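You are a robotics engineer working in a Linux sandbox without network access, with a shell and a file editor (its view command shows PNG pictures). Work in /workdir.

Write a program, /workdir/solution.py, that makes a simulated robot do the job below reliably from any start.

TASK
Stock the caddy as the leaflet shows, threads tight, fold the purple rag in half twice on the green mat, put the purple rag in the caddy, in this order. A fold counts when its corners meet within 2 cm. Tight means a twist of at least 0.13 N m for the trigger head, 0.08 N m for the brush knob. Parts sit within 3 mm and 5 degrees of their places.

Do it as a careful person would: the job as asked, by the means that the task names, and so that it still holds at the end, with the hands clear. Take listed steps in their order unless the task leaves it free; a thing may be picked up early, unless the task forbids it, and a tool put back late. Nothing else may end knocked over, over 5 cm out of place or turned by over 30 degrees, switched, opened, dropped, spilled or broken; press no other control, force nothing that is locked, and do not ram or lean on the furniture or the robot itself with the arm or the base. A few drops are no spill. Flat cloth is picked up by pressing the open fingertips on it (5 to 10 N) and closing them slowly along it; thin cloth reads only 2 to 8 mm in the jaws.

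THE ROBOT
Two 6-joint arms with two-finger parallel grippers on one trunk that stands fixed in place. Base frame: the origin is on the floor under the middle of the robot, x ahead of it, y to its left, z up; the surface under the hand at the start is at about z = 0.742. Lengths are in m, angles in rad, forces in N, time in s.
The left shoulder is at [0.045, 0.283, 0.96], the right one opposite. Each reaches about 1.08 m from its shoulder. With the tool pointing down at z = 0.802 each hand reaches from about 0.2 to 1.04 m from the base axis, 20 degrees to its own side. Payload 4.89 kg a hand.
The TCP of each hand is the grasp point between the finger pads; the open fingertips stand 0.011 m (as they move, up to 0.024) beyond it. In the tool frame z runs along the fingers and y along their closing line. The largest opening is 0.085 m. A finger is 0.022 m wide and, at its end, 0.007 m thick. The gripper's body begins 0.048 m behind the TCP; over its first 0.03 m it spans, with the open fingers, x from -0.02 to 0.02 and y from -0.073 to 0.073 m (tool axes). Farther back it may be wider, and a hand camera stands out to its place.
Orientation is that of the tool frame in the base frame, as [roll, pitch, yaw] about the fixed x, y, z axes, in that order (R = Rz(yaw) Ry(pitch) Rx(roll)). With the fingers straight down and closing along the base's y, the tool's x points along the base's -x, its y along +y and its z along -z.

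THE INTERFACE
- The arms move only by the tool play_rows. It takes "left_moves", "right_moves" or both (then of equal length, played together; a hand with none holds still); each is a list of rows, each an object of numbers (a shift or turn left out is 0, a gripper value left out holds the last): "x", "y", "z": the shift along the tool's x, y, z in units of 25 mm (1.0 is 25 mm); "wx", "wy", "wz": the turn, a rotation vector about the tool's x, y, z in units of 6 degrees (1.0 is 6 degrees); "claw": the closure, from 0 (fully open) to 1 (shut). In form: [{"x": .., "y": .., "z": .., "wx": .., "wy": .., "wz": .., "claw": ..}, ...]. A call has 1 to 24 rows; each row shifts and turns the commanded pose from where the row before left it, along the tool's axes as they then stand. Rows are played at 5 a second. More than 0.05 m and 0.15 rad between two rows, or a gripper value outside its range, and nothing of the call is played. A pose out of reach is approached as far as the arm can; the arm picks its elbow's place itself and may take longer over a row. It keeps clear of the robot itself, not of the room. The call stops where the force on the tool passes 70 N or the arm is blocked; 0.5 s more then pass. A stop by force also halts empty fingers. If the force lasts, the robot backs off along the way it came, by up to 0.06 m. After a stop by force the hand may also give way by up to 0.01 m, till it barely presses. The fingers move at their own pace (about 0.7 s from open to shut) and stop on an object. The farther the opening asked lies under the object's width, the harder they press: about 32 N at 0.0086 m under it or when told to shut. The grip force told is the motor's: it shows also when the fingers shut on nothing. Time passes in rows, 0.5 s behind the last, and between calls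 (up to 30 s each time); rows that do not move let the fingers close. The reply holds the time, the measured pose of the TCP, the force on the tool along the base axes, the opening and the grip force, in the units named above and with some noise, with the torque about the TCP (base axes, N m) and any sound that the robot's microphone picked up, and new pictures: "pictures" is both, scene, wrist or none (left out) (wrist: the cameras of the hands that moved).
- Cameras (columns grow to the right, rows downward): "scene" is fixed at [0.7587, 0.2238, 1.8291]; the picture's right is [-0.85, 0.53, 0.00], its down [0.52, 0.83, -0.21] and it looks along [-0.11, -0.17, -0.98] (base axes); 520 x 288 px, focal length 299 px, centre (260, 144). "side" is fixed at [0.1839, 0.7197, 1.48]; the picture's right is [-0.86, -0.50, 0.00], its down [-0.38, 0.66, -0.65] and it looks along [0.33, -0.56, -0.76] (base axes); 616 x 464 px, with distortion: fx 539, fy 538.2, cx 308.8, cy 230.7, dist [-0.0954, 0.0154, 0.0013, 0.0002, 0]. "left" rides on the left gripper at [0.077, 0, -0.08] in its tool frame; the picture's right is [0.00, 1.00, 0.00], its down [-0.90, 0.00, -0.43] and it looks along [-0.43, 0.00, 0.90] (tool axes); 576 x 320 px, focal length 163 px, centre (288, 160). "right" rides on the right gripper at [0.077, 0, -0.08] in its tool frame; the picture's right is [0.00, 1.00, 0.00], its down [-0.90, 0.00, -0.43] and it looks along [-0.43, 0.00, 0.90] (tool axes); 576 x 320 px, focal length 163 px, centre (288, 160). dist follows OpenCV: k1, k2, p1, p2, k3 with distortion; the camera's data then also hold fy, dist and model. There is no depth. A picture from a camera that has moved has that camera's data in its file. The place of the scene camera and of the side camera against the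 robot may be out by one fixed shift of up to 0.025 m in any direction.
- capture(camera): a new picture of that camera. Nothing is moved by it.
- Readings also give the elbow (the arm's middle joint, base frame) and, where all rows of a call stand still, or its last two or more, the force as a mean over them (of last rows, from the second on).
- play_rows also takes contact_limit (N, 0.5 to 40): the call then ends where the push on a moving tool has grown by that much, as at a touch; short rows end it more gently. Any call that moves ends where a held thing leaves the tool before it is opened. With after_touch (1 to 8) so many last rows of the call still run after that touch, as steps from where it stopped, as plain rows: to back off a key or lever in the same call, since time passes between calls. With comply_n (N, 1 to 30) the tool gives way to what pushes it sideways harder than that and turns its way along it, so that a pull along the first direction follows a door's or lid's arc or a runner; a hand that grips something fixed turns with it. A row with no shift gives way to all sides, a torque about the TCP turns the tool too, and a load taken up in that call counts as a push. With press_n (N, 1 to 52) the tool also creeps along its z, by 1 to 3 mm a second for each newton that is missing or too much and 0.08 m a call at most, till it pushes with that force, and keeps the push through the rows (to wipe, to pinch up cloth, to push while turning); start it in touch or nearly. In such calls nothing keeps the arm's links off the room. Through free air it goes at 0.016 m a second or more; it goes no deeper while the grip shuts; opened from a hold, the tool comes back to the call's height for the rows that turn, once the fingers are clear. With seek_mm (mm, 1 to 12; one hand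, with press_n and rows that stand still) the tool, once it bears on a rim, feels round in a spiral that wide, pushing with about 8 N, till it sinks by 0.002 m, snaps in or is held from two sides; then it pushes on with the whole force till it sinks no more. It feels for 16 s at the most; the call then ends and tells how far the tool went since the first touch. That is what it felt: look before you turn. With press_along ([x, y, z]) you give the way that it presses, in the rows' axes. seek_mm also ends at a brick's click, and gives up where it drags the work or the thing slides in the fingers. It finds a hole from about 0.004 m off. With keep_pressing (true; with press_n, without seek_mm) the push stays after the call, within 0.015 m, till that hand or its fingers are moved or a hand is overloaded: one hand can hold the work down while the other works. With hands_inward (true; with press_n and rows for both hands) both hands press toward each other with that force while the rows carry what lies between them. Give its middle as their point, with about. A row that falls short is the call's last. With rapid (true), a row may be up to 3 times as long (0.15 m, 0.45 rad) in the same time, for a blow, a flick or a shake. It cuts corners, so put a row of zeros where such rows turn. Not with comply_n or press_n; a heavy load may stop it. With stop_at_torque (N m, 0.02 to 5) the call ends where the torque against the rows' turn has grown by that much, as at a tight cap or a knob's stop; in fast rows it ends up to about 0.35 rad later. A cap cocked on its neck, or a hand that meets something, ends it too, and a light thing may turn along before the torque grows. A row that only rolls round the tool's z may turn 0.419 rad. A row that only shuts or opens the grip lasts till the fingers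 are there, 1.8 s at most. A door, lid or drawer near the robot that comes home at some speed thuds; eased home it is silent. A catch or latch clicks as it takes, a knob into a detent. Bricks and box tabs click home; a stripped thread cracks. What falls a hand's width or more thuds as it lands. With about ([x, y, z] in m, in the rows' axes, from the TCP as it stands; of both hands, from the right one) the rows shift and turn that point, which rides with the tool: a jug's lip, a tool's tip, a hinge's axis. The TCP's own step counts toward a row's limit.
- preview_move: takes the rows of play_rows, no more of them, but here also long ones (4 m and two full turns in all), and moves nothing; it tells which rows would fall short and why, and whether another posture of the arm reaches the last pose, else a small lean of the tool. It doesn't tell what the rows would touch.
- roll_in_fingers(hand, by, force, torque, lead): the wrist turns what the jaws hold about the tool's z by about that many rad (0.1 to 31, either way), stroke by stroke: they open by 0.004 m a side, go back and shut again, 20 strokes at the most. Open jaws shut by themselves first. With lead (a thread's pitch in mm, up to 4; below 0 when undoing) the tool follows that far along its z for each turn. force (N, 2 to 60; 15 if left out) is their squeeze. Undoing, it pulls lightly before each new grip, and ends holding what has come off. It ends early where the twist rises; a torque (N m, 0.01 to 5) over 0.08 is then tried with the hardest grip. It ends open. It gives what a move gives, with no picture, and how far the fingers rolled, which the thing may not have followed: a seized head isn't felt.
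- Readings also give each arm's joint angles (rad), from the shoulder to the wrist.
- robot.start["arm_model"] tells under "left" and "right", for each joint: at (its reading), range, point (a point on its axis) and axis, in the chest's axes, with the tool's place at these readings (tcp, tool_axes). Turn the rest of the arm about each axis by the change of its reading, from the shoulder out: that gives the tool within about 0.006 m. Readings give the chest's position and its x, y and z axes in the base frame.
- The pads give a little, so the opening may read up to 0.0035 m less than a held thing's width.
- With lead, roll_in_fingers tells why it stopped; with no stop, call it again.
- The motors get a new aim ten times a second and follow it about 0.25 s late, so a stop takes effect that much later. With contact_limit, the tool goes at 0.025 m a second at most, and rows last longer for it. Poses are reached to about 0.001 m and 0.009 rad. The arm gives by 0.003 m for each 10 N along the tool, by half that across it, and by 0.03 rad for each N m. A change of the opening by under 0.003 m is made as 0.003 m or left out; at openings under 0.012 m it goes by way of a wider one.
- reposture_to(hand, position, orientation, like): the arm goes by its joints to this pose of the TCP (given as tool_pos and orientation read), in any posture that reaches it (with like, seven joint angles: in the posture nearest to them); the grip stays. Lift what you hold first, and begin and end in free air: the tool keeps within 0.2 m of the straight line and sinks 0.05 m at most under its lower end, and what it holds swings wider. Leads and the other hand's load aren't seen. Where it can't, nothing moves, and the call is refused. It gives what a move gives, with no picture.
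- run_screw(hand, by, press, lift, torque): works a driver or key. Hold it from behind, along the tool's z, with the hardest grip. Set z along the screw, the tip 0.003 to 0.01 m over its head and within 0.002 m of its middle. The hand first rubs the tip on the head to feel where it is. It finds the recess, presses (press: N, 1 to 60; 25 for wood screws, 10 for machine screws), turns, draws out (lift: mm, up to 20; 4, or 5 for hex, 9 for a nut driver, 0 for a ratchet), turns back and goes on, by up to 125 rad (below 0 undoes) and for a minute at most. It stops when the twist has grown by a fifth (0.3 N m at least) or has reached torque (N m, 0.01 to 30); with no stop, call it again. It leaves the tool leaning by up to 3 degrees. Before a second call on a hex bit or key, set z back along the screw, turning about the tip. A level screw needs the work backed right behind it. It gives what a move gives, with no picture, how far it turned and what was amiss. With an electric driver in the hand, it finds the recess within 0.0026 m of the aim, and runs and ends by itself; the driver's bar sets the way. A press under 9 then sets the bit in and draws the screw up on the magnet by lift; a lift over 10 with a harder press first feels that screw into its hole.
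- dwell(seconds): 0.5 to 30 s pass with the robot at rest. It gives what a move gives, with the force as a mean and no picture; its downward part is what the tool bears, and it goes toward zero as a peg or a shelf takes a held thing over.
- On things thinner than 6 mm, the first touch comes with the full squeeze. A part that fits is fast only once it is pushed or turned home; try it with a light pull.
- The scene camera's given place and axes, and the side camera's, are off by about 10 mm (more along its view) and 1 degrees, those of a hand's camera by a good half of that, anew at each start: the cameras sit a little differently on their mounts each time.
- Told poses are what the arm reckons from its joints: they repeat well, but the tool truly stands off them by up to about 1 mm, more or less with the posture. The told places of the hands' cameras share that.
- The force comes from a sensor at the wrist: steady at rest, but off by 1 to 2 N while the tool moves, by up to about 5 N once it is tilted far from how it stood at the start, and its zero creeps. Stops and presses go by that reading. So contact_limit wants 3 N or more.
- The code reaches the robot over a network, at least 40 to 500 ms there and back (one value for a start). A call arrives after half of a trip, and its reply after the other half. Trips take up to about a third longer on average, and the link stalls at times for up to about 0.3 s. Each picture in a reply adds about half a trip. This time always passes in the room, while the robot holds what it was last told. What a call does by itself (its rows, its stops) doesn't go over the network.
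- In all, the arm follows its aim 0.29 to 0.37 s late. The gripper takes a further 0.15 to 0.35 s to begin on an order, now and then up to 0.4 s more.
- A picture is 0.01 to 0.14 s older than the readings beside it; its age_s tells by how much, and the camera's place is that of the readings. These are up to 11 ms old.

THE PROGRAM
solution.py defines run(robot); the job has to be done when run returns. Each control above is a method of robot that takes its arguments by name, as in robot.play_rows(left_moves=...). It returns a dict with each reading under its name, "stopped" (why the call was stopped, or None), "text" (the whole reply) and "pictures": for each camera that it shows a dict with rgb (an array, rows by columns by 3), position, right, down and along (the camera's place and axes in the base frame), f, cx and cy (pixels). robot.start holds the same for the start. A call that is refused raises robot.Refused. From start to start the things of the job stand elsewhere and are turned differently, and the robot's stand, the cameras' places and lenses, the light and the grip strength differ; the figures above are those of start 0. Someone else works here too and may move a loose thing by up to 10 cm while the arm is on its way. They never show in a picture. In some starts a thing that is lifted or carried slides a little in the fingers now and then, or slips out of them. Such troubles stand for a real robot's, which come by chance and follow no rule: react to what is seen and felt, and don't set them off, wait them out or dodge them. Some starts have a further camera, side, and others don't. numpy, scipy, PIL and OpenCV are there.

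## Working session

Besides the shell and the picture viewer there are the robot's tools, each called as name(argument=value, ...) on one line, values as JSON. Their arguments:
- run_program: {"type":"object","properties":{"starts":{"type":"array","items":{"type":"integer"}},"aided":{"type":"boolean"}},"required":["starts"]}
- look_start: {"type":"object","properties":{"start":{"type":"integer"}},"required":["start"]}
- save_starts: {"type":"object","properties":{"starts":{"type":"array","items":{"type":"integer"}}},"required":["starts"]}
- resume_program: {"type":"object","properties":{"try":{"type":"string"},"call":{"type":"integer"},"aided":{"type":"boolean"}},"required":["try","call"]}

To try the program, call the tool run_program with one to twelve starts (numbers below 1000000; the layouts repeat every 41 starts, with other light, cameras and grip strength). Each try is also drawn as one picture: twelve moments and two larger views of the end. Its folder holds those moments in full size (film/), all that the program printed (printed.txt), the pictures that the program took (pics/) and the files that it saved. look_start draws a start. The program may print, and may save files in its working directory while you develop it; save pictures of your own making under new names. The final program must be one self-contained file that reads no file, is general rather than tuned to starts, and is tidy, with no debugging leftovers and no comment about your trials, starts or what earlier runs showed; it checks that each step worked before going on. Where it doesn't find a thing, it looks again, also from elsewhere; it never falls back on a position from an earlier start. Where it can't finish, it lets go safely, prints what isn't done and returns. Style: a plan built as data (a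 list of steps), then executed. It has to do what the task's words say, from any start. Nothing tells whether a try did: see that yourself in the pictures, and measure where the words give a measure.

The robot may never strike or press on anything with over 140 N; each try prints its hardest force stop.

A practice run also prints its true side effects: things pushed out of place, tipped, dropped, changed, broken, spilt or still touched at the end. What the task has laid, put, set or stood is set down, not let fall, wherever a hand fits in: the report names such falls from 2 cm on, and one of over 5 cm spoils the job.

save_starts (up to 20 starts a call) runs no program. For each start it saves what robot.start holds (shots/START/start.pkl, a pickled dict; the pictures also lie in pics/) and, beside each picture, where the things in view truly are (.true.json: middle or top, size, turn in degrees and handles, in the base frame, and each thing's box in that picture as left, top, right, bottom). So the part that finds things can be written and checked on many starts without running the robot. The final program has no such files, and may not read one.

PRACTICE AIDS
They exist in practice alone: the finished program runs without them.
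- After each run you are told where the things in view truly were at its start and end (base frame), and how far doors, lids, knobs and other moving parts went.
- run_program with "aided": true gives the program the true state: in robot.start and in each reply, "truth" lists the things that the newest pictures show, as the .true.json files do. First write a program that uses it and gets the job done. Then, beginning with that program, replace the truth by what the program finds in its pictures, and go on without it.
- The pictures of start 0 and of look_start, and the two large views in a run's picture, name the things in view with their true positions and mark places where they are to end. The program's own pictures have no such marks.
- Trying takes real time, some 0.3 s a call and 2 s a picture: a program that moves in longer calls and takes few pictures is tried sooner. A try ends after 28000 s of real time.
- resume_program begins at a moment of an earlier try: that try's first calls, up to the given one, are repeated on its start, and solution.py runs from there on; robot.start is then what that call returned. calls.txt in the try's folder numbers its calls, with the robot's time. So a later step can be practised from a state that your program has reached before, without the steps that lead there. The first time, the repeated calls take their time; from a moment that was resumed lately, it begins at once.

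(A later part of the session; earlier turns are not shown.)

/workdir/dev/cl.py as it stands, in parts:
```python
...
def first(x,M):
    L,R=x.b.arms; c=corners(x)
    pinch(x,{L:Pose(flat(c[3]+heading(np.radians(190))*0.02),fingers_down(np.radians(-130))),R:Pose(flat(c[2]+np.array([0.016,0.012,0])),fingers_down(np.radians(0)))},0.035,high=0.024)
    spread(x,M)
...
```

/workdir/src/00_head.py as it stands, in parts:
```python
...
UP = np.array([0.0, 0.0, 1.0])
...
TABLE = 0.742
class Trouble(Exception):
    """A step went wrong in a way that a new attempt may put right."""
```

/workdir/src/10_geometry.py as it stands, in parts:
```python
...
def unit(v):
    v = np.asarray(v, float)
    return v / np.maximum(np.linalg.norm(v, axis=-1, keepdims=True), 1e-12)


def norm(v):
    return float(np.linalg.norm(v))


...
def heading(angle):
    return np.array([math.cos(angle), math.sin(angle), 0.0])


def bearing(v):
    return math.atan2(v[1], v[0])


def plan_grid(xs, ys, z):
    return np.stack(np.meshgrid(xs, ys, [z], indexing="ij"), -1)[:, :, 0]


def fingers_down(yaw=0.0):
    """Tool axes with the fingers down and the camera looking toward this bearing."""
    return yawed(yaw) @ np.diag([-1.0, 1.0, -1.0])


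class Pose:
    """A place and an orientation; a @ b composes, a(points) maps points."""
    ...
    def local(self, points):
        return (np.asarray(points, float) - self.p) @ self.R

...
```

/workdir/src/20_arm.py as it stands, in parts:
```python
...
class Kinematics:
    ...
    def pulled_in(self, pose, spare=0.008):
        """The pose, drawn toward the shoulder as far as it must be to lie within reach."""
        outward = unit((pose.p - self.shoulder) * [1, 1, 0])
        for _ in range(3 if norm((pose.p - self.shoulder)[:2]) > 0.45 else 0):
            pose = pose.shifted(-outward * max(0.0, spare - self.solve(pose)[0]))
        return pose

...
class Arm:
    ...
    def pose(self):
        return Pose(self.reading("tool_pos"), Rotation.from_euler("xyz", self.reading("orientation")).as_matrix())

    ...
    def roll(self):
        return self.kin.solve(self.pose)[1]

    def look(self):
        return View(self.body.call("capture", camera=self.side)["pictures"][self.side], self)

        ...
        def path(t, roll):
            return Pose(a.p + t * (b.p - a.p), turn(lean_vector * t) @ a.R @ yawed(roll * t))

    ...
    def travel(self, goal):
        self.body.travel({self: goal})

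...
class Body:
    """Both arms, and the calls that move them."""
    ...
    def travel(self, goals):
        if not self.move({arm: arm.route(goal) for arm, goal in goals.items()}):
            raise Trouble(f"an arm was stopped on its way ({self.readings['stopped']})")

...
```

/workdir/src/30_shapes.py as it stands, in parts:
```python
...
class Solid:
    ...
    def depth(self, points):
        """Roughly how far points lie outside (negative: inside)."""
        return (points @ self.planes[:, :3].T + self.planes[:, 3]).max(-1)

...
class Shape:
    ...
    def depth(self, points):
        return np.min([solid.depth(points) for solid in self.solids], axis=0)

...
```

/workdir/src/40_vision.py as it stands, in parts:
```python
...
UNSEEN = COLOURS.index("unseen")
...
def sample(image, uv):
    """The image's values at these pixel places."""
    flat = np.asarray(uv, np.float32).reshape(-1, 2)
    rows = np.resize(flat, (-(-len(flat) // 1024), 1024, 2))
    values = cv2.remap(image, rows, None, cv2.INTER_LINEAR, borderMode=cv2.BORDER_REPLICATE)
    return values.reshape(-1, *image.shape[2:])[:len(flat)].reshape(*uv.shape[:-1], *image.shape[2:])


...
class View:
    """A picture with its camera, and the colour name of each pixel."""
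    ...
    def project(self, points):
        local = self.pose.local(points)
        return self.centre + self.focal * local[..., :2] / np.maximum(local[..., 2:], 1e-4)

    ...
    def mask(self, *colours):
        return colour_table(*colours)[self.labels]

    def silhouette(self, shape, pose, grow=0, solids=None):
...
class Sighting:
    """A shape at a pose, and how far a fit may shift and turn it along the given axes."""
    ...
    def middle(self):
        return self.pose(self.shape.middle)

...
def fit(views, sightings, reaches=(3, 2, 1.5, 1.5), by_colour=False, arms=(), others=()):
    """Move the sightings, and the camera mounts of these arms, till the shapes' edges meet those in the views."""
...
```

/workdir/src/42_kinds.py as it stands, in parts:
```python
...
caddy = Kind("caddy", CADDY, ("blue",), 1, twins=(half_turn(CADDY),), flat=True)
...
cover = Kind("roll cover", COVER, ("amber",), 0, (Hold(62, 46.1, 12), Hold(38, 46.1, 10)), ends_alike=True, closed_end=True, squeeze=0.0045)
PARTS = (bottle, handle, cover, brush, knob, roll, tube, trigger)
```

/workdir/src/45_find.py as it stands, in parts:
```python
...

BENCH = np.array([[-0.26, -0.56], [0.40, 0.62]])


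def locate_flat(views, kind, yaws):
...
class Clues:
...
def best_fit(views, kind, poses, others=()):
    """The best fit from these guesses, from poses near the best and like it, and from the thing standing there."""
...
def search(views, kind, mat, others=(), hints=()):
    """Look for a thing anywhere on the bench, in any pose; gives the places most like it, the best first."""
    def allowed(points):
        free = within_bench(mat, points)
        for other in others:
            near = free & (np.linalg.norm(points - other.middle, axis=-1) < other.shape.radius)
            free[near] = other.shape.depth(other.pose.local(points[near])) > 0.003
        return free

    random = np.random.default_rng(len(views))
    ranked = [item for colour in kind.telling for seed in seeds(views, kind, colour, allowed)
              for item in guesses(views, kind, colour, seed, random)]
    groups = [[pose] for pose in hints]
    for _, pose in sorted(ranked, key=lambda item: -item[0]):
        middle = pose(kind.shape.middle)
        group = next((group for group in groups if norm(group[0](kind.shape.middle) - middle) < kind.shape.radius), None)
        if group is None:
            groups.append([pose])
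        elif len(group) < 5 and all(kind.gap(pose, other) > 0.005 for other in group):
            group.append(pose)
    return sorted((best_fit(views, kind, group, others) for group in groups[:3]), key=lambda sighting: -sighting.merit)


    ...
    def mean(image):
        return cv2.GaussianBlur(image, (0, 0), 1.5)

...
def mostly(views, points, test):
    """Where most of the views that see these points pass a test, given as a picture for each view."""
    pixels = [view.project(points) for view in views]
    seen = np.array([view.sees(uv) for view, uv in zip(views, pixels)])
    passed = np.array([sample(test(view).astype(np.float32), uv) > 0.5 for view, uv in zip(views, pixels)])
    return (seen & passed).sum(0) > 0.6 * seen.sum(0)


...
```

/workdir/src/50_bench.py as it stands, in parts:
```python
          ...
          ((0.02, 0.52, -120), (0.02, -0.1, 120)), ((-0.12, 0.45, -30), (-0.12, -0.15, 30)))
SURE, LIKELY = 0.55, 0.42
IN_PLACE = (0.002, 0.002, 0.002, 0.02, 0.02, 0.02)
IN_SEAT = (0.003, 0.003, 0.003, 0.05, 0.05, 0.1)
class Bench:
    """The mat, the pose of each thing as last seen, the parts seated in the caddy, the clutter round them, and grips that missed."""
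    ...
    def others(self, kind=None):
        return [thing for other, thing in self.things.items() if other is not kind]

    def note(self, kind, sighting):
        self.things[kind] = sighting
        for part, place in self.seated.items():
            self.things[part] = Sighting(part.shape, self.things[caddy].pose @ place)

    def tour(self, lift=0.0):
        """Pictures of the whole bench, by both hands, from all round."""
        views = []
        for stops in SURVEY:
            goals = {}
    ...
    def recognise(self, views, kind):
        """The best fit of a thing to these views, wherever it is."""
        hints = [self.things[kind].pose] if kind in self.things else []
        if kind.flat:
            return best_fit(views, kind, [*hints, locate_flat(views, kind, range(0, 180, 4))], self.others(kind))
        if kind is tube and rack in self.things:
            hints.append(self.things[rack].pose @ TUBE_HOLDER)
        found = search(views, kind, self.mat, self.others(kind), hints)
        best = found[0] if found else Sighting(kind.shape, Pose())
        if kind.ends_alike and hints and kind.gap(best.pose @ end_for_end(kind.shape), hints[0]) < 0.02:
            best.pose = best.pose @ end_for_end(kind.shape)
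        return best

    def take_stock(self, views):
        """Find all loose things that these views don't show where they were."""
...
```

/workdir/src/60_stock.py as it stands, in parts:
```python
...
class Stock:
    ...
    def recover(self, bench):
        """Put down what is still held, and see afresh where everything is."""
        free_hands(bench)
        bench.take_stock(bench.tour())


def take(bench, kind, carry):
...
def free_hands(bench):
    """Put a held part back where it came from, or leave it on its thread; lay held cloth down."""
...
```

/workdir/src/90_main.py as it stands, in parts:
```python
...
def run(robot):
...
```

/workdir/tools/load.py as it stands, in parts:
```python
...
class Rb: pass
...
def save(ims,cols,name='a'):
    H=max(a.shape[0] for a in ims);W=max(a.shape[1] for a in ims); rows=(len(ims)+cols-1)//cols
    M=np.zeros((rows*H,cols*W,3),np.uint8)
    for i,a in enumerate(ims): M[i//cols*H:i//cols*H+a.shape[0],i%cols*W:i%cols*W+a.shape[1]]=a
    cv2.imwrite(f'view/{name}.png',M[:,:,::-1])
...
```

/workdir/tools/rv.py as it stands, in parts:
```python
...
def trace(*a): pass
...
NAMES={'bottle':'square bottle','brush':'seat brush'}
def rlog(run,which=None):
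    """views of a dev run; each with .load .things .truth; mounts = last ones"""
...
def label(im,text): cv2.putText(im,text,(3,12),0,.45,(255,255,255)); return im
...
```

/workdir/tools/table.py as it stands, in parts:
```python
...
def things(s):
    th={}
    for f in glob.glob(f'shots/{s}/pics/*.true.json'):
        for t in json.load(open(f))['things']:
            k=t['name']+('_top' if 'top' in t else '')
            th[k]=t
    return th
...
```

View /workdir/view/a.png

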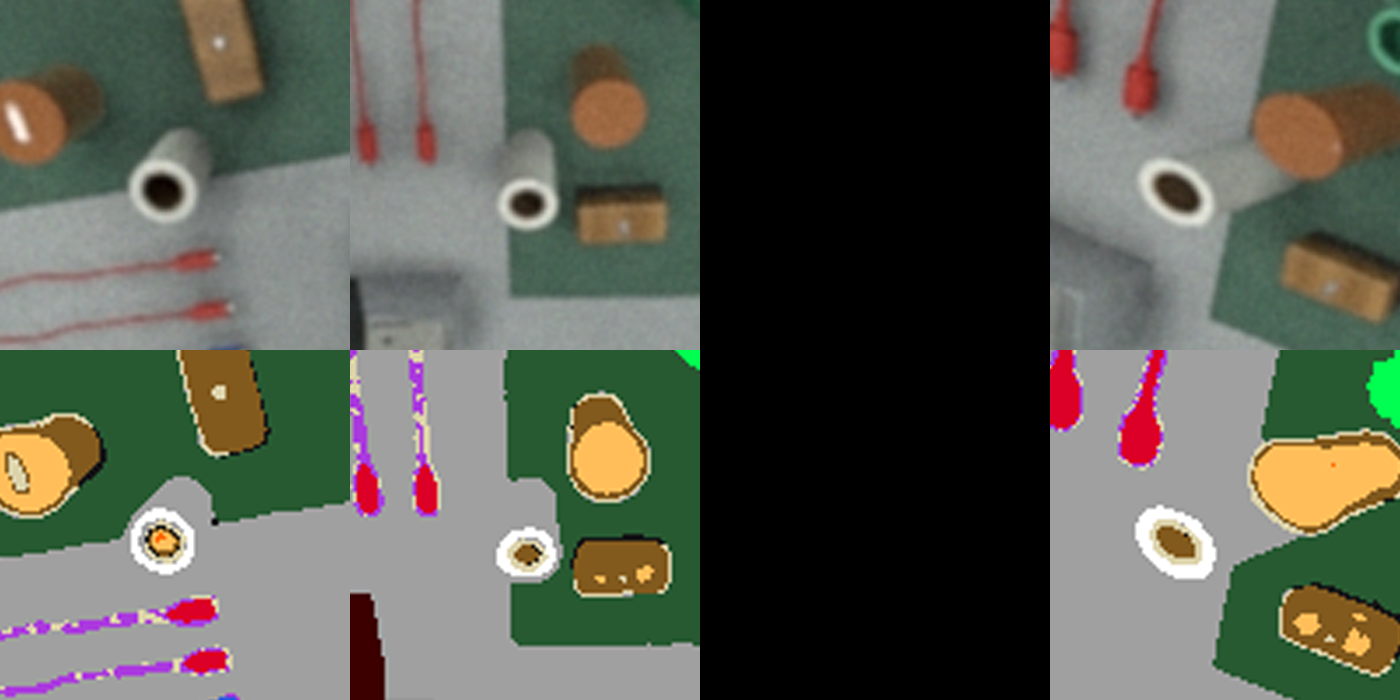

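```bash
cd /workdir; export OMP_NUM_THREADS=1 OPENBLAS_NUM_THREADS=1; python - <<'EOF'
import re
def sub(f,a,b):
    s=open(f).read(); assert s.count(a)==1,(f,a,s.count(a)); open(f,'w').write(s.replace(a,b))
sub('src/45_find.py','''        if group is None:
            groups.append([pose])
''','''        if group is None:
            groups += [[pose]] if allowed(middle[None])[0] else []
''')
sub('src/45_find.py','''    return sorted((best_fit(views, kind, group, others) for group in groups[:3]), key=lambda sighting: -sighting.merit)
''','''    best = Sighting(kind.shape, Pose())
    for number, group in enumerate(groups[:7]):
        if number < 3 or best.merit < SURE:
            best = max(best, best_fit(views, kind, group, others), key=lambda sighting: sighting.merit)
    return best
''')
sub('src/45_find.py','in any pose; gives the places most like it, the best first."""','in any pose; gives the best fit."""')
sub('src/45_find.py','''BENCH = np.array([[-0.26, -0.56], [0.40, 0.62]])
''','''BENCH = np.array([[-0.26, -0.56], [0.40, 0.62]])
SURE, LIKELY = 0.55, 0.42
''')
sub('src/50_bench.py','SURE, LIKELY = 0.55, 0.42\n','')
sub('src/50_bench.py','''        found = search(views, kind, self.mat, self.others(kind), hints)
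        best = found[0] if found else Sighting(kind.shape, Pose())
''','''        best = search(views, kind, self.mat, self.others(kind), hints)
''')
sub('src/50_bench.py','''    def note(self, kind, sighting):
        self.things[kind] = sighting
''','''    def note(self, kind, sighting):
        """Keep a sighting; doubtful ones in the same space are dropped, and the seated parts go with the caddy."""
        for other in PARTS:
            rival = self.things.get(other)
            if rival and not kind.flat and rival.merit < min(SURE, sighting.merit):
                if (kind.shape.depth(sighting.pose.local(rival.pose(other.shape.skin))) < -0.002).mean() > 0.03:
                    del self.things[other]
        self.things[kind] = sighting
''')
sub('src/42_kinds.py','PARTS = (bottle, handle, cover, brush, knob, roll, tube, trigger)','PARTS = (bottle, handle, cover, brush, knob, tube, trigger, roll)')
sub('src/60_stock.py','''        free_hands(bench)
        bench.take_stock(bench.tour())
''','''        free_hands(bench)
        bench.things.setdefault(self.kind, Sighting(self.kind.shape, bench.things[caddy].pose @ self.place))
        bench.take_stock(bench.tour())
''')
EOF
cat > tools/t25.py <<'EOF'
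exec(open('tools/rv.py').read().split("if __name__")[0])
def one(run):
    b,V=rlog(run,list(range(11))); views=[V[i] for i in range(10)]; v=V[10]; bench=Bench(b); bench.mat=v.mat; t0=time.time()
    bench.take_stock(views); out=[run[-8:],'%.0fs'%(time.time()-t0)]
    for k in PARTS:
        t=v.truth.get(NAMES.get(k.name,k.name)); s=bench.things.get(k)
        out.append('%s %s'%(k.name.split()[-1][:4],'MISSING' if s is None else '%.2f/%s'%(s.merit,'?' if t is None else '%d'%(1000*norm(s.middle-t['centre'])))))
    return ' '.join(out)
from multiprocessing import Pool
for l in Pool(2).map(one,sorted(glob.glob('runs/'+sys.argv[1])),1): print(l)
EOF
time python tools/t25.py '025_*'
```

```text
multiprocessing.pool.RemoteTraceback: 
"""
Traceback (most recent call last):
  File "/workdir/tools/t25.py", line 3, in one
    b,V=rlog(run,list(range(11))); views=[V[i] for i in range(10)]; v=V[10]; bench=Bench(b); bench.mat=v.mat; t0=time.time()
        ~~~~^^^^^^^^^^^^^^^^^^^^^
  File "<string>", line 8, in rlog
FileNotFoundError: [Errno 2] No such file or directory: 'runs/025_start136/log.pkl'
"""

The above exception was the direct cause of the following exception:

Traceback (most recent call last):
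  File "/workdir/tools/t25.py", line 10, in <module>
    for l in Pool(2).map(one,sorted(glob.glob('runs/'+sys.argv[1])),1): print(l)
             ~~~~~~~~~~~^^^^^^^^^^^^^^^^^^^^^^^^^^^^^^^^^^^^^^^^^^^^^^
FileNotFoundError: [Errno 2] No such file or directory: 'runs/025_start136/log.pkl'

real	3m51.528s
user	6m58.524s
sys	0m1.572s
```

```bash
cd /workdir; export OMP_NUM_THREADS=1 OPENBLAS_NUM_THREADS=1; sed -i "s#sorted(glob.glob('runs/'+sys.argv\[1\]))#[os.path.dirname(f) for f in sorted(glob.glob('runs/'+sys.argv[1]+'/log.pkl'))]#; s#Pool(2).map(one,#Pool(1).imap(one,#; s#print(l)#print(l,flush=True)#" tools/t25.py; (python tools/t25.py '025_*' > view/t25.txt 2>&1 &) ; ls runs | tr '\n' ' ' | cut -c1-3000; python - <<'EOF'
import pickle,glob
for r in sorted(glob.glob('/workdir/runs/02[0-3]_*/log.pkl'))[::6]:
    d=pickle.load(open(r,'rb')); print(r[14:30],[e['tag'] for e in d['log']])
d=pickle.load(open('/workdir/runs/025_start145/log.pkl','rb')); print(d['items'][9]['truth']['purple rag'])
EOF
```

```text
004_start1 005_start0 006_start0 007_start1 007_start12 007_start22 007_start5 008_start13 009_start13 010_start54 010_start95 011_start95 012_start95 013_start95 014_start95 015_start43 015_start44 015_start49 015_start52 015_start57 015_start59 015_start61 015_start63 015_start66 015_start67 015_start71 015_start77 016_start2 016_start4 016_start6 017_start2 017_start43 017_start84 018_start125 018_start2 018_start43 018_start84 019_start43 020_start43 021_start43 022_start43 023_start43 024_start44 024_start49 024_start59 025_start128 025_start132 025_start135 025_start136 025_start139 025_start141 025_start143 025_start145 025_start148 025_start153 025_start156 025_start163 
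020_start43/log. ['fold2', 'scooped', 'side', 'over4', 'carried']
{'name': 'purple rag', 'centre': [0.685, -0.008, 0.759], 'corners': [[0.591, -0.02, 0.746], [0.65, -0.122, 0.744], [0.826, 0.03, 0.765], [0.734, 0.08, 0.758]], 'top_z': 0.794, 'own_corners': [[0.651, 0.009, 0.744], [0.609, -0.072, 0.782], [0.65, -0.122, 0.744], [0.815, 0.034, 0.744]], 'lies_open': 0.41}
```

```bash
cd /workdir; export OMP_NUM_THREADS=1 OPENBLAS_NUM_THREADS=1; cat > tools/t26.py <<'EOF'
exec(open('tools/rv.py').read().split("if __name__")[0])
ims=[]
for f in sorted(glob.glob('runs/025_*/log.pkl'))+sorted(glob.glob('runs/024_*/log.pkl'))[:1]:
    run=os.path.dirname(f); b,V=rlog(run,list(range(10))); views=[V[i] for i in range(10)]; t=V[9].truth['purple rag']; C=np.array(t['own_corners']); c=np.array(t['centre'])
    v=min(views,key=lambda w:norm((w.pose.p-c)[:2])); N=380; S=1.2; h=N/2/S/1000
    g=np.stack(np.meshgrid(c[1]-np.linspace(-h,h,N),c[0]-np.linspace(-h,h,N),[0.746]),-1)[:,:,0][...,[1,0,2]]
    im=np.ascontiguousarray(sample(v.rgb,v.project(g))); U=N/2-(C-c)[:,1::-1]*1000*S
    m=mostly([w for w in views if norm((w.pose.p-c)[:2])<0.35],g,lambda w:w.mask('purple')).astype(np.uint8)
    cv2.drawContours(im,cv2.findContours(m,0,1)[0],-1,(0,255,255),1)
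    for i,(p,u) in enumerate(zip(C,U)):
        u=tuple(int(k) for k in u); cv2.circle(im,u,4,(255,255,0),1); cv2.putText(im,'%d:%d'%(i,(p[2]-.742)*1000),u,0,.4,(255,255,0))
    ims.append(label(im,run[-8:]+' %s'%c[:2]))
save(ims,4)
EOF
python tools/t26.py
```

```text
(no output)
```

View /workdir/view/a.png

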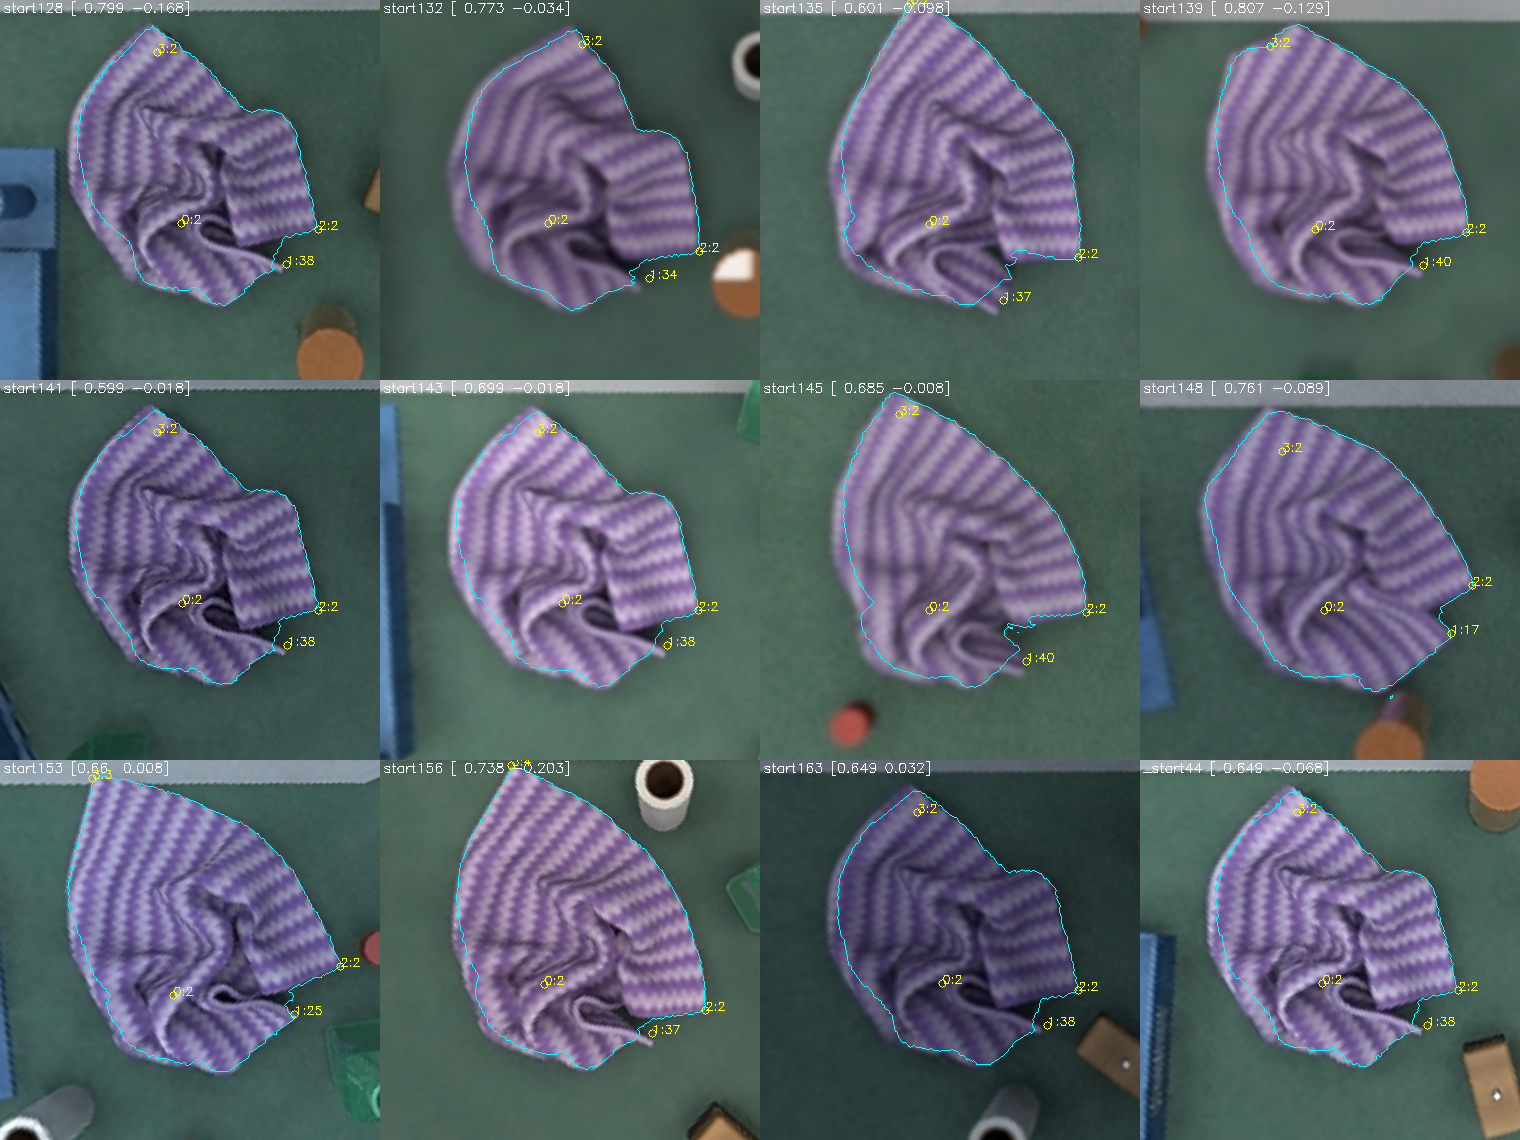

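```bash
cd /workdir; export OMP_NUM_THREADS=1 OPENBLAS_NUM_THREADS=1; cat view/t25.txt; grep -h "pinch\|^hang\|^laid" runs/018_*/printed.txt | cut -c1-150 | head -24; cat > tools/t27.py <<'EOF'
exec(open('tools/load.py').read())
d=pickle.load(open('runs/025_start145/log.pkl','rb')); r=Rb(); r.start=d['start']; b=Body(r); k=b.left.kin; print(k.hand,k.link,k.upper,k.fore,k.base)
for run in sorted(glob.glob('runs/01[89]_*'))+sorted(glob.glob('runs/02[0-3]_*')):
    d=pickle.load(open(run+'/log.pkl','rb'))
    for e in d['log']:
        if e['tag'] in ('laid','fold1','fold2','carried') and 'corners' in e:
            v=View(e['pic']); C=e['corners']; c=C.mean(0); h={'laid':.004,'fold1':.006}.get(e['tag'],.01)
            g=plan_grid(c[0]+np.arange(-.3,.3,.002),c[1]+np.arange(-.3,.3,.002),TABLE+h); m=mostly([v],g,lambda w:w.mask('purple')).astype(np.uint8)
            ct=max(cv2.findContours(m,0,1)[0],key=len); rect=cv2.minAreaRect(ct)
            print(run[5:],e['tag'],np.sort(np.array(rect[1])*2).round(),'fill %.3f'%(cv2.contourArea(ct)/np.prod(rect[1])),'true sides',(np.linalg.norm((C-np.roll(C,1,0))[:,:2],axis=1)*1000).round(),'c',c[:2].round(3))
EOF
python tools/t27.py
```

```text
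start128 38s bott 0.71/1 hand 0.75/1 cove 0.67/1 brus 0.68/1 knob 0.77/1 tube 0.56/2 head 0.65/2 roll 0.76/1
start132 38s bott 0.66/1 hand 0.76/1 cove 0.65/1 brus 0.65/1 knob 0.78/1 tube 0.63/1 head 0.62/0 roll 0.70/0
start135 36s bott 0.65/1 hand 0.60/3 cove 0.67/1 brus 0.64/1 knob 0.75/0 tube 0.62/1 head 0.58/2 roll 0.69/1
start139 37s bott 0.67/0 hand 0.68/1 cove 0.65/0 brus 0.63/0 knob 0.68/1 tube 0.59/2 head 0.56/1 roll 0.68/0
start141 37s bott 0.68/1 hand 0.71/0 cove 0.65/1 brus 0.67/2 knob 0.80/1 tube 0.46/643 head 0.61/0 roll 0.76/1
start143 34s bott 0.65/1 hand 0.75/2 cove 0.62/0 brus 0.66/1 knob 0.79/0 tube 0.58/1 head 0.70/1 roll 0.72/0
start145 34s bott 0.67/2 hand 0.67/2 cove 0.65/1 brus 0.60/2 knob 0.75/0 tube 0.63/1 head 0.64/2 roll 0.58/2
start148 35s bott 0.65/0 hand 0.69/1 cove 0.64/0 brus 0.68/1 knob 0.73/1 tube 0.57/1 head 0.66/2 roll 0.66/0
start153 34s bott 0.71/1 hand 0.73/2 cove 0.65/1 brus 0.68/2 knob 0.75/1 tube 0.63/2 head 0.61/2 roll 0.76/1
   pinch left z 27.5 w 3.6 [ 1.5 -2.   7.3]
   pinch right z 26.5 w 3.2 [ 0.6 -0.9  6.9]
hang 0.121 t117 w3.2 2.8 open 0.12 top 322 (488,-22,42) (407,-265,66) (468,-260,300) (460,11,306) | l(17,0,28) r(6,-8,34) 
laid t128 w34.0 33.6 open 0.99 top 16 (466,7,2) (470,-272,2) (755,-262,3) (757,9,2) |  
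   pinch left z 26.9 w 3.6 [-1.  -0.9  6.8]
   pinch right z 26.7 w 4.1 [-1.5  1.6  6.6]
   pinch right z 29.2 w 9.9 [1.  2.7 6.6]
pinched2 t168 w19.6 9.9 open 0.47 top 30 (477,-12,2) (492,-269,6) (475,-279,20) (464,-16,12) | r(36,-30,23) 
   pinch right z 33.4 w 8.4 [ 2.2 -1.9  8.8]
pinched4 t193 w19.6 8.4 open 0.24 top 46 (481,-1,2) (490,-26,46) (482,-6,38) (475,-13,26) | r(29,22,31) r(20,-3,-13) r(28,17,-5) r(35,10,8) 
   pinch left z 27.7 w 6.0 [1.3 0.4 7.3]
   pinch right z 26.7 w 0.0 [0.2 1.  7.3]
hang 0.147 t121 w2.9 0.0 open 0.16 top 319 (441,93,48) (568,-111,2) (398,58,73) (460,34,306) | l(14,0,29) 
laid t133 w33.6 34.1 open 0.4 top 37 (488,116,2) (572,-109,4) (525,107,8) (755,9,7) |  
   pinch left z 27.1 w 7.9 [-1.6  0.5  7.3]
   pinch right z 29.3 w 5.3 [0.6 0.6 6.8]
   pinch right z 103.6 w 0.0 [-0.1  0.5 -0.3]
pinched2 t175 w16.1 0.0 open 0.42 top 37 (492,115,2) (570,-123,2) (526,103,9) (758,3,9) |  
   pinch right z 29.9 w 0.0 [ 0.6  0.4 -0.1]
pinched4 t196 w16.1 0.0 open 0.42 top 37 (492,115,2) (570,-123,2) (526,103,9) (758,3,9) |  
   pinch left z 26.7 w 2.4 [ 0.6 -1.   6.7]
   pinch right z 26.9 w 2.4 [-1.9 -1.   7.7]
hang 0.126 t119 w2.4 2.1 open 0.11 top 322 (491,-19,45) (431,-277,63) (470,-264,297) (460,10,315) | l(11,0,19) r(6,-10,37) 
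laid t131 w34.5 33.9 open 1.0 top 10 (465,2,2) (471,-276,2) (764,-260,2) (755,9,6) |  
0.24203000492297896 0.10005999284342887 0.42500037728469947 0.3919696653663702 [0.0599 0.4199 0.96  ]
018_start125 laid [282. 302.] fill 0.957 true sides [291. 279. 285. 271.] c [ 0.612 -0.13 ]
018_start125 fold1 [155. 289.] fill 0.942 true sides [ 12. 277.  14. 271.] c [ 0.468 -0.128]
018_start125 fold2 [150. 158.] fill 0.940 true sides [14.  3. 18. 17.] c [ 0.47 -0.01]
018_start125 carried [178. 182.] fill 0.790 true sides [ 78. 103.  16.  22.] c [ 0.464 -0.126]
018_start2 laid [223. 238.] fill 0.583 true sides [288. 240. 221. 250.] c [0.585 0.031]
018_start2 fold1 [233. 241.] fill 0.505 true sides [289. 250. 230. 253.] c [0.586 0.024]
018_start2 fold2 [226. 239.] fill 0.594 true sides [289. 250. 230. 253.] c [0.586 0.024]
018_start2 carried [227. 238.] fill 0.596 true sides [289. 250. 230. 253.] c [0.586 0.024]
018_start43 laid [275. 296.] fill 0.950 true sides [290. 278. 293. 269.] c [ 0.614 -0.131]
018_start43 fold1 [149. 278.] fill 0.938 true sides [  4. 278.   1. 274.] c [ 0.472 -0.136]
018_start43 fold2 [142. 152.] fill 0.927 true sides [ 5.  9. 11.  6.] c [ 0.467 -0.014]
018_start43 carried [147. 185.] fill 0.773 true sides [94. 85. 18.  6.] c [ 0.474 -0.141]
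018_start84 laid [280. 294.] fill 0.959 true sides [292. 278. 296. 271.] c [ 0.614 -0.127]
018_start84 fold1 [153. 284.] fill 0.933 true sides [  4. 277.   3. 274.] c [ 0.475 -0.129]
018_start84 fold2 [149. 153.] fill 0.919 true sides [11. 11. 18. 18.] c [ 0.466 -0.007]
018_start84 carried [146. 155.] fill 0.925 true sides [ 9. 16. 19. 12.] c [ 0.482 -0.101]
019_start43 fold2 [141. 153.] fill 0.925 true sides [ 5.  9. 11.  6.] c [ 0.467 -0.014]
019_start43 carried [104. 161.] fill 0.817 true sides [21. 33.  4.  8.] c [ 0.518 -0.09 ]
019_start43 carried [136. 144.] fill 0.803 true sides [46. 37. 16.  8.] c [ 0.534 -0.12 ]
019_start43 carried [122. 168.] fill 0.707 true sides [65. 57. 20.  7.] c [ 0.536 -0.076]
019_start43 carried [106. 163.] fill 0.864 true sides [29. 45. 16. 12.] c [ 0.528 -0.113]
020_start43 fold2 [142. 152.] fill 0.925 true sides [ 5.  9. 11.  6.] c [ 0.467 -0.014]
020_start43 carried [144. 150.] fill 0.906 true sides [ 1.  7. 13.  7.] c [ 0.527 -0.044]
021_start43 fold2 [142. 152.] fill 0.927 true sides [ 5.  9. 11.  6.] c [ 0.467 -0.014]
021_start43 carried [148. 151.] fill 0.913 true sides [ 9. 17. 15.  9.] c [ 0.509 -0.055]
022_start43 fold2 [142. 152.] fill 0.925 true sides [ 5.  9. 11.  6.] c [ 0.467 -0.014]
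022_start43 carried [138. 152.] fill 0.935 true sides [12. 13.  7.  8.] c [ 0.523 -0.047]
023_start43 fold2 [142. 152.] fill 0.927 true sides [ 5.  9. 11.  6.] c [ 0.467 -0.014]
023_start43 carried [140. 152.] fill 0.925 true sides [11. 26. 17.  4.] c [ 0.518 -0.079]
```

```bash
cd /workdir; export OMP_NUM_THREADS=1 OPENBLAS_NUM_THREADS=1; grep "dip tube" runs/025_start141/dev.txt | head -5 | cut -c1-150; cat > src/65_rag.py <<'EOF'


# ---------------------------------------------------------------- seeing the rag

RAG_SIDES = np.array([0.276, 0.292])
LAYER = 0.004
AHEAD, LEFT = heading(0), heading(math.pi / 2)


class Outline:
    """An outline on the table, counter-clockwise, with the axes of the least rectangle round it."""

    def __init__(self, points):
        self.points, flat = points * [1, 1, 0] + UP * TABLE, points[:, :2].astype(np.float32)
        self.area = cv2.contourArea(flat)
        middle, _, degrees = cv2.minAreaRect(flat)
        self.middle, self.axes = np.r_[middle, TABLE], [heading(math.radians(degrees + 90 * i)) for i in range(4)]

    def axis(self, toward):
        return max(self.axes, key=lambda axis: axis @ toward)

    def corner(self, a, b):
        """Where the sides that face the directions a and b meet."""
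        apex = self.points[(self.points @ (a + b)).argmax()]
        near = self.points[np.linalg.norm(self.points - apex, axis=1) < 0.025] - apex
        return apex + a * (near @ a).max() + b * (near @ b).max()

    def spans(self, toward):
        """Its length along the axis nearest to this direction, and across that, each at both ends."""
        a = self.axis(toward)
        b = np.cross(UP, a)
        return np.array([[(self.corner(u, side) - self.corner(-u, side)) @ u for side in (v, -v)] for u, v in ((a, b), (b, a))])

    def measures(self, toward, size, under, over):
        """Whether it is a rectangle of this size, along this direction and across, within these bounds."""
        spans = self.spans(toward)
        excess = spans - np.array(size)[:, None]
        trace("    measures", (spans * 1000).round().ravel(), (np.array(size) * 1000).round(), round(self.area / spans.mean(1).prod(), 3))  #D
        return (excess > -under).all() and (excess < np.array(over)[:, None]).all() and self.area > 0.93 * spans.mean(1).prod()

    def hems(self):
        """Stretches between two sharp corners that may be one side of the rag: (likelihood, both ends).

        An end is a point a little inside the corner, and the direction in which the side leaves it.
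        """
        points = ndimage.gaussian_filter1d(self.points, 1.5, axis=0, mode="wrap")
        lengths = np.linalg.norm(points - np.roll(points, 1, 0), axis=1).cumsum()
        ahead, behind = (unit(np.roll(points, -reach, 0) - points) for reach in (12, -12))
        sharp = np.arctan2(np.cross(ahead, behind)[:, 2], -(ahead * behind).sum(1))
        corners = np.flatnonzero((sharp == ndimage.maximum_filter1d(sharp, 21, mode="wrap")) & (sharp > 0.5))
        found = []
        for i, j in itertools.permutations(corners, 2):
            length, passed = (lengths[j] - lengths[i]) % lengths[-1], (corners - i - 1) % len(points) < (j - i - 1) % len(points)
            if 0.2 < length < 0.35 and norm(points[j] - points[i]) > 0.17:
                ends = [(points[k] + 0.022 * unit(ahead[k] + behind[k]), unit(points[(k + way) % len(points)] - points[k]))
                        for k, way in ((i, 22), (j, -22))]
                found.append((np.minimum(sharp[[i, j]], 1.4).sum() - 0.3 * sharp[corners[passed]].sum() - 12 * abs(length - 0.275), ends))
        return found


def rag_outline(bench, views, height):
    """The outline of the largest purple patch, taken to lie at this height over the table; None if there is none."""
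    plan = bench.mat(plan_grid(*[np.arange(low - 0.12, high, 0.002) for low, high in BENCH.T], height))
    for view, thing in itertools.product(views, bench.others()):
        view.labels[view.silhouette(thing.shape, thing.pose, 2) & ~view.mask("purple")] = UNSEEN
    mask = mostly(views, plan, lambda view: view.mask("purple")).astype(np.uint8)
    for operation in (cv2.MORPH_CLOSE, cv2.MORPH_OPEN):
        mask = cv2.morphologyEx(mask, operation, np.ones((3, 3)))
    contours = cv2.findContours(mask, cv2.RETR_EXTERNAL, cv2.CHAIN_APPROX_NONE)[0]
    outline = max((Outline(plan[contour[:, 0, 1], contour[:, 0, 0]]) for contour in contours), key=lambda it: it.area, default=None)
    return outline if outline and outline.area > 0.005 else None


def look_at_rag(bench, layers=1):
    """The rag's outline, seen by both hands from right above it; if it isn't there, the whole bench is searched."""
    for attempt in range(5):
        if bench.rag:
            middle, goals = bench.rag.middle, {}
            for arm, aside in zip(bench.body.arms, (0.13, -0.13)):
                goals[arm] = arm.kin.pulled_in(Pose(middle + LEFT * aside + UP * 0.29, fingers_down()), 0.015)
            bench.body.travel(goals)
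            bench.rag = rag_outline(bench, [arm.look() for arm in bench.body.arms], LAYER * max(1, 0.7 * layers))
            trace("rag", bench.rag)  #D
            if bench.rag and norm(bench.rag.middle - middle) < 0.05:
                return bench.rag
        if not bench.rag:
            bench.rag = rag_outline(bench, bench.tour(-0.025 * (attempt % 3)), LAYER)
    raise Trouble("the rag is not to be found")
EOF
cat > tools/t28.py <<'EOF'
exec(open('tools/rv.py').read().split("if __name__")[0])
ims=[]
for f in sorted(glob.glob('runs/025_*/log.pkl'))+sorted(glob.glob('runs/024_*/log.pkl'))[:1]:
    run=os.path.dirname(f); b,V=rlog(run,list(range(11))); views=[V[i] for i in range(10)]; t=V[9].truth['purple rag']; C=np.array(t['own_corners']); c=np.array(t['centre'])
    bench=Bench(b); bench.mat=V[10].mat; bench.things=V[10].things
    vs=sorted(views,key=lambda w:norm((w.pose.p-c)[:2]))[:2]; o=rag_outline(bench,vs,LAYER); o2=rag_outline(bench,views,LAYER)
    print(run[-8:],'area %.4f %.4f'%(o.area,o2.area),'cw' if cv2.contourArea(o.points[:,:2].astype(np.float32),True)<0 else 'ccw',[(round(s,2),[(int(np.argmin(np.linalg.norm((C-p)[:,:2],axis=1))),int(1000*np.linalg.norm((C-p)[:,:2],axis=1).min()),int(math.degrees(bearing(d)))) for p,d in ends]) for s,ends in sorted(o.hems(),key=lambda h:-h[0])[:3]])
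EOF
python tools/t28.py | sed 's/np.float64//g'
```

```text
  25 #16 v9   found dip tube n10 merit 0.59 [0.45  0.45  0.814] tilt 0 err [-0.3 -0.4 -0.1] tilt 0/0
 122 #45 v18 ===== put in the dip tube
 142 #52 v21   found dip tube n3 merit 0.59 [0.449 0.449 0.814] tilt 0 err [-1.2 -1.2 -0.3] tilt 0/0
 153 #55 v22   check dip tube n1 merit 0.52 score 0.71/99 gap 0.9 [ 0.   0.6 -0.6] err [-1.2 -0.6 -0.8] tilt 0/0
 190 #72 v27   check dip tube n3 merit 0.72 score 0.87/159 gap 1.0 [-0.  -0.3  0.1] err [ 0.6 -0.3  0.1] tilt 0/0
start128 area 0.0306 0.0290 ccw [((1.74), [(2, 26, 8), (3, 5, -124)]), ((1.63), [(1, 34, -22), (3, 5, -124)]), ((1.63), [(3, 5, 125), (0, 40, 38)])]
start132 area 0.0296 0.0298 ccw [((1.73), [(3, 15, 115), (0, 35, 16)]), ((1.68), [(1, 30, -38), (3, 15, -137)]), ((1.67), [(2, 25, 4), (3, 15, -137)])]
start135 area 0.0356 0.0341 ccw [((2.56), [(2, 22, 0), (3, 24, -118)]), ((1.68), [(3, 24, 144), (0, 50, 14)]), ((1.16), [(0, 50, -113), (2, 22, 96)])]
start139 area 0.0350 0.0337 ccw [((1.72), [(2, 22, 6), (3, 27, -67)]), ((1.61), [(2, 22, 6), (3, 26, -110)]), ((1.28), [(3, 27, 158), (1, 52, 83)])]
start141 area 0.0306 0.0295 ccw [((1.59), [(2, 26, 10), (3, 7, -123)]), ((1.49), [(1, 33, -25), (3, 7, -123)]), ((1.47), [(3, 7, 123), (0, 42, 36)])]
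start143 area 0.0309 0.0297 ccw [((1.72), [(2, 24, 9), (3, 6, -125)]), ((1.54), [(3, 6, 125), (0, 42, 37)]), ((1.3), [(3, 6, 125), (0, 57, 73)])]
start145 area 0.0339 0.0321 ccw [((1.88), [(2, 26, 8), (3, 9, -114)]), ((1.54), [(3, 9, 136), (0, 42, 23)]), ((0.83), [(3, 9, 136), (1, 47, 83)])]
start148 area 0.0359 0.0347 ccw [((1.83), [(3, 59, -174), (1, 68, 52)]), ((1.78), [(2, 23, 22), (3, 10, -102)]), ((1.61), [(1, 24, -8), (3, 10, -102)])]
start153 area 0.0376 0.0369 ccw [((2.63), [(2, 24, 24), (3, 25, -98)]), ((1.7), [(3, 25, 161), (0, 38, 25)]), ((1.27), [(3, 25, 161), (0, 57, 81)])]
start156 area 0.0356 0.0347 ccw [((2.54), [(2, 24, 4), (3, 28, -111)]), ((1.55), [(3, 28, 146), (0, 41, 19)]), ((1.31), [(3, 28, 146), (1, 56, 75)])]
start163 area 0.0309 0.0296 ccw [((1.74), [(2, 24, 11), (3, 6, -124)]), ((1.29), [(1, 34, -28), (3, 6, -124)]), ((1.28), [(3, 6, 124), (0, 43, 35)])]
_start44 area 0.0305 0.0294 ccw [((1.74), [(2, 26, 8), (3, 6, -125)]), ((1.64), [(3, 6, 124), (0, 43, 35)]), ((1.63), [(1, 35, -20), (3, 6, -125)])]
```

```bash
cd /workdir; export OMP_NUM_THREADS=1 OPENBLAS_NUM_THREADS=1; python - <<'EOF'
def sub(f,a,b):
    s=open(f).read(); assert s.count(a)==1,(f,a,s.count(a)); open(f,'w').write(s.replace(a,b))
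f='src/65_rag.py'
s=open(f).read()
a=s.index('    def hems(self):'); b=s.index('def rag_outline')
s=s[:a]+'''    def hems(self):
        """Stretches between two sharp corners that may be one side of the rag, likelier where the stripes run out across them.

        Gives (likelihood, both ends); an end is a point a little inside the corner and the way in which the side leaves it.
        """
        def smooth(values, width):
            return ndimage.gaussian_filter1d(values, width, axis=0, mode="wrap")

        points = smooth(self.points, 1.5)
        steps = np.linalg.norm(points - np.roll(points, 1, 0), axis=1)
        ahead, behind = (unit(np.roll(points, -reach, 0) - points) for reach in (12, -12))
        sharp = np.arctan2(np.cross(ahead, behind)[:, 2], -(ahead * behind).sum(1))
        inward = np.cross(UP, unit(ahead - behind))
        shades = np.stack([sample(view.light, view.project(points + 0.01 * inward + LAYER * UP)) for view in self.views], 1)
        ripple = smooth(abs(smooth(shades, 1) - smooth(shades, 2)).mean(1), 5)
        striped = np.minimum(ripple / np.percentile(ripple, 75), 1)
        corners = np.flatnonzero((sharp == ndimage.maximum_filter1d(sharp, 21, mode="wrap")) & (sharp > 0.5))
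        found = []
        for i, j in itertools.permutations(corners, 2):
            stretch = (i + np.arange(1, (j - i) % len(points))) % len(points)
            length, bends = steps[stretch].sum(), sharp[np.intersect1d(stretch, corners)].sum()
            if 0.2 < length < 0.35 and norm(points[j] - points[i]) > 0.17:
                ends = [(points[k] + 0.022 * inward[k], unit(points[(k + way) % len(points)] - points[k])) for k, way in ((i, 22), (j, -22))]
                likelihood = np.minimum(sharp[[i, j]], 1.4).sum() + 2 * striped[stretch].mean() - 0.3 * bends - 12 * abs(length - 0.265)
                found.append((likelihood, ends))
        return found


'''+s[b:]
open(f,'w').write(s)
sub(f,'''    def __init__(self, points):
        self.points, flat = points * [1, 1, 0] + UP * TABLE, points[:, :2].astype(np.float32)
        self.area = cv2.contourArea(flat)
''','''    def __init__(self, points, views=()):
        self.points, flat = points * [1, 1, 0] + UP * TABLE, points[:, :2].astype(np.float32)
        self.views, self.area = views, cv2.contourArea(flat)
''')
sub(f,'contour[:, 0, 0]]) for','contour[:, 0, 0]], views) for')
EOF
python tools/t28.py | sed 's/np.float64//g'; cat view/t25.txt | tail -2
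```

```text
start128 area 0.0306 0.0290 ccw [((3.6), [(2, 26, 8), (3, 5, -124)]), ((3.16), [(1, 34, -22), (3, 5, -124)]), ((2.28), [(3, 5, 125), (0, 40, 38)])]
start132 area 0.0296 0.0298 ccw [((3.45), [(2, 25, 4), (3, 15, -137)]), ((3.28), [(1, 30, -38), (3, 15, -137)]), ((2.43), [(3, 15, 115), (0, 35, 16)])]
start135 area 0.0356 0.0341 ccw [((4.38), [(2, 22, 0), (3, 24, -118)]), ((2.43), [(0, 50, -113), (2, 22, 96)]), ((2.22), [(3, 24, 144), (0, 50, 14)])]
start139 area 0.0350 0.0337 ccw [((3.54), [(2, 22, 6), (3, 26, -110)]), ((3.27), [(2, 22, 6), (3, 27, -67)]), ((2.85), [(1, 26, -15), (3, 26, -110)])]
start141 area 0.0306 0.0295 ccw [((3.46), [(2, 26, 10), (3, 7, -123)]), ((3.02), [(1, 33, -25), (3, 7, -123)]), ((2.12), [(3, 7, 123), (0, 42, 36)])]
start143 area 0.0309 0.0297 ccw [((3.59), [(2, 24, 9), (3, 6, -125)]), ((2.84), [(1, 33, -31), (3, 6, -125)]), ((2.14), [(3, 6, 125), (0, 42, 37)])]
start145 area 0.0339 0.0321 ccw [((3.78), [(2, 26, 8), (3, 9, -114)]), ((2.08), [(3, 9, 136), (0, 42, 23)]), ((2.05), [(0, 42, -103), (2, 26, 110)])]
start148 area 0.0359 0.0347 ccw [((3.68), [(2, 23, 22), (3, 10, -102)]), ((3.05), [(1, 24, -8), (3, 10, -102)]), ((2.49), [(2, 23, 22), (3, 59, -36)])]
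start153 area 0.0376 0.0369 ccw [((4.42), [(2, 24, 24), (3, 25, -98)]), ((2.64), [(0, 38, -105), (2, 24, 118)]), ((2.23), [(3, 25, 161), (0, 38, 25)])]
start156 area 0.0356 0.0347 ccw [((4.27), [(2, 24, 4), (3, 28, -111)]), ((2.24), [(1, 33, -50), (3, 28, -111)]), ((2.23), [(0, 41, -112), (2, 24, 101)])]
start163 area 0.0309 0.0296 ccw [((3.58), [(2, 24, 11), (3, 6, -124)]), ((2.83), [(1, 34, -28), (3, 6, -124)]), ((2.09), [(0, 72, -148), (2, 24, 110)])]
_start44 area 0.0305 0.0294 ccw [((3.62), [(2, 26, 8), (3, 6, -125)]), ((3.19), [(1, 35, -20), (3, 6, -125)]), ((2.27), [(3, 6, 124), (0, 43, 35)])]
start156 34s bott 0.69/1 hand 0.66/1 cove 0.66/0 brus 0.66/1 knob 0.78/0 tube 0.63/1 head 0.56/2 roll 0.77/0
start163 36s bott 0.70/0 hand 0.72/1 cove 0.65/1 brus 0.63/0 knob 0.79/0 tube 0.63/1 head 0.64/1 roll 0.72/0
```

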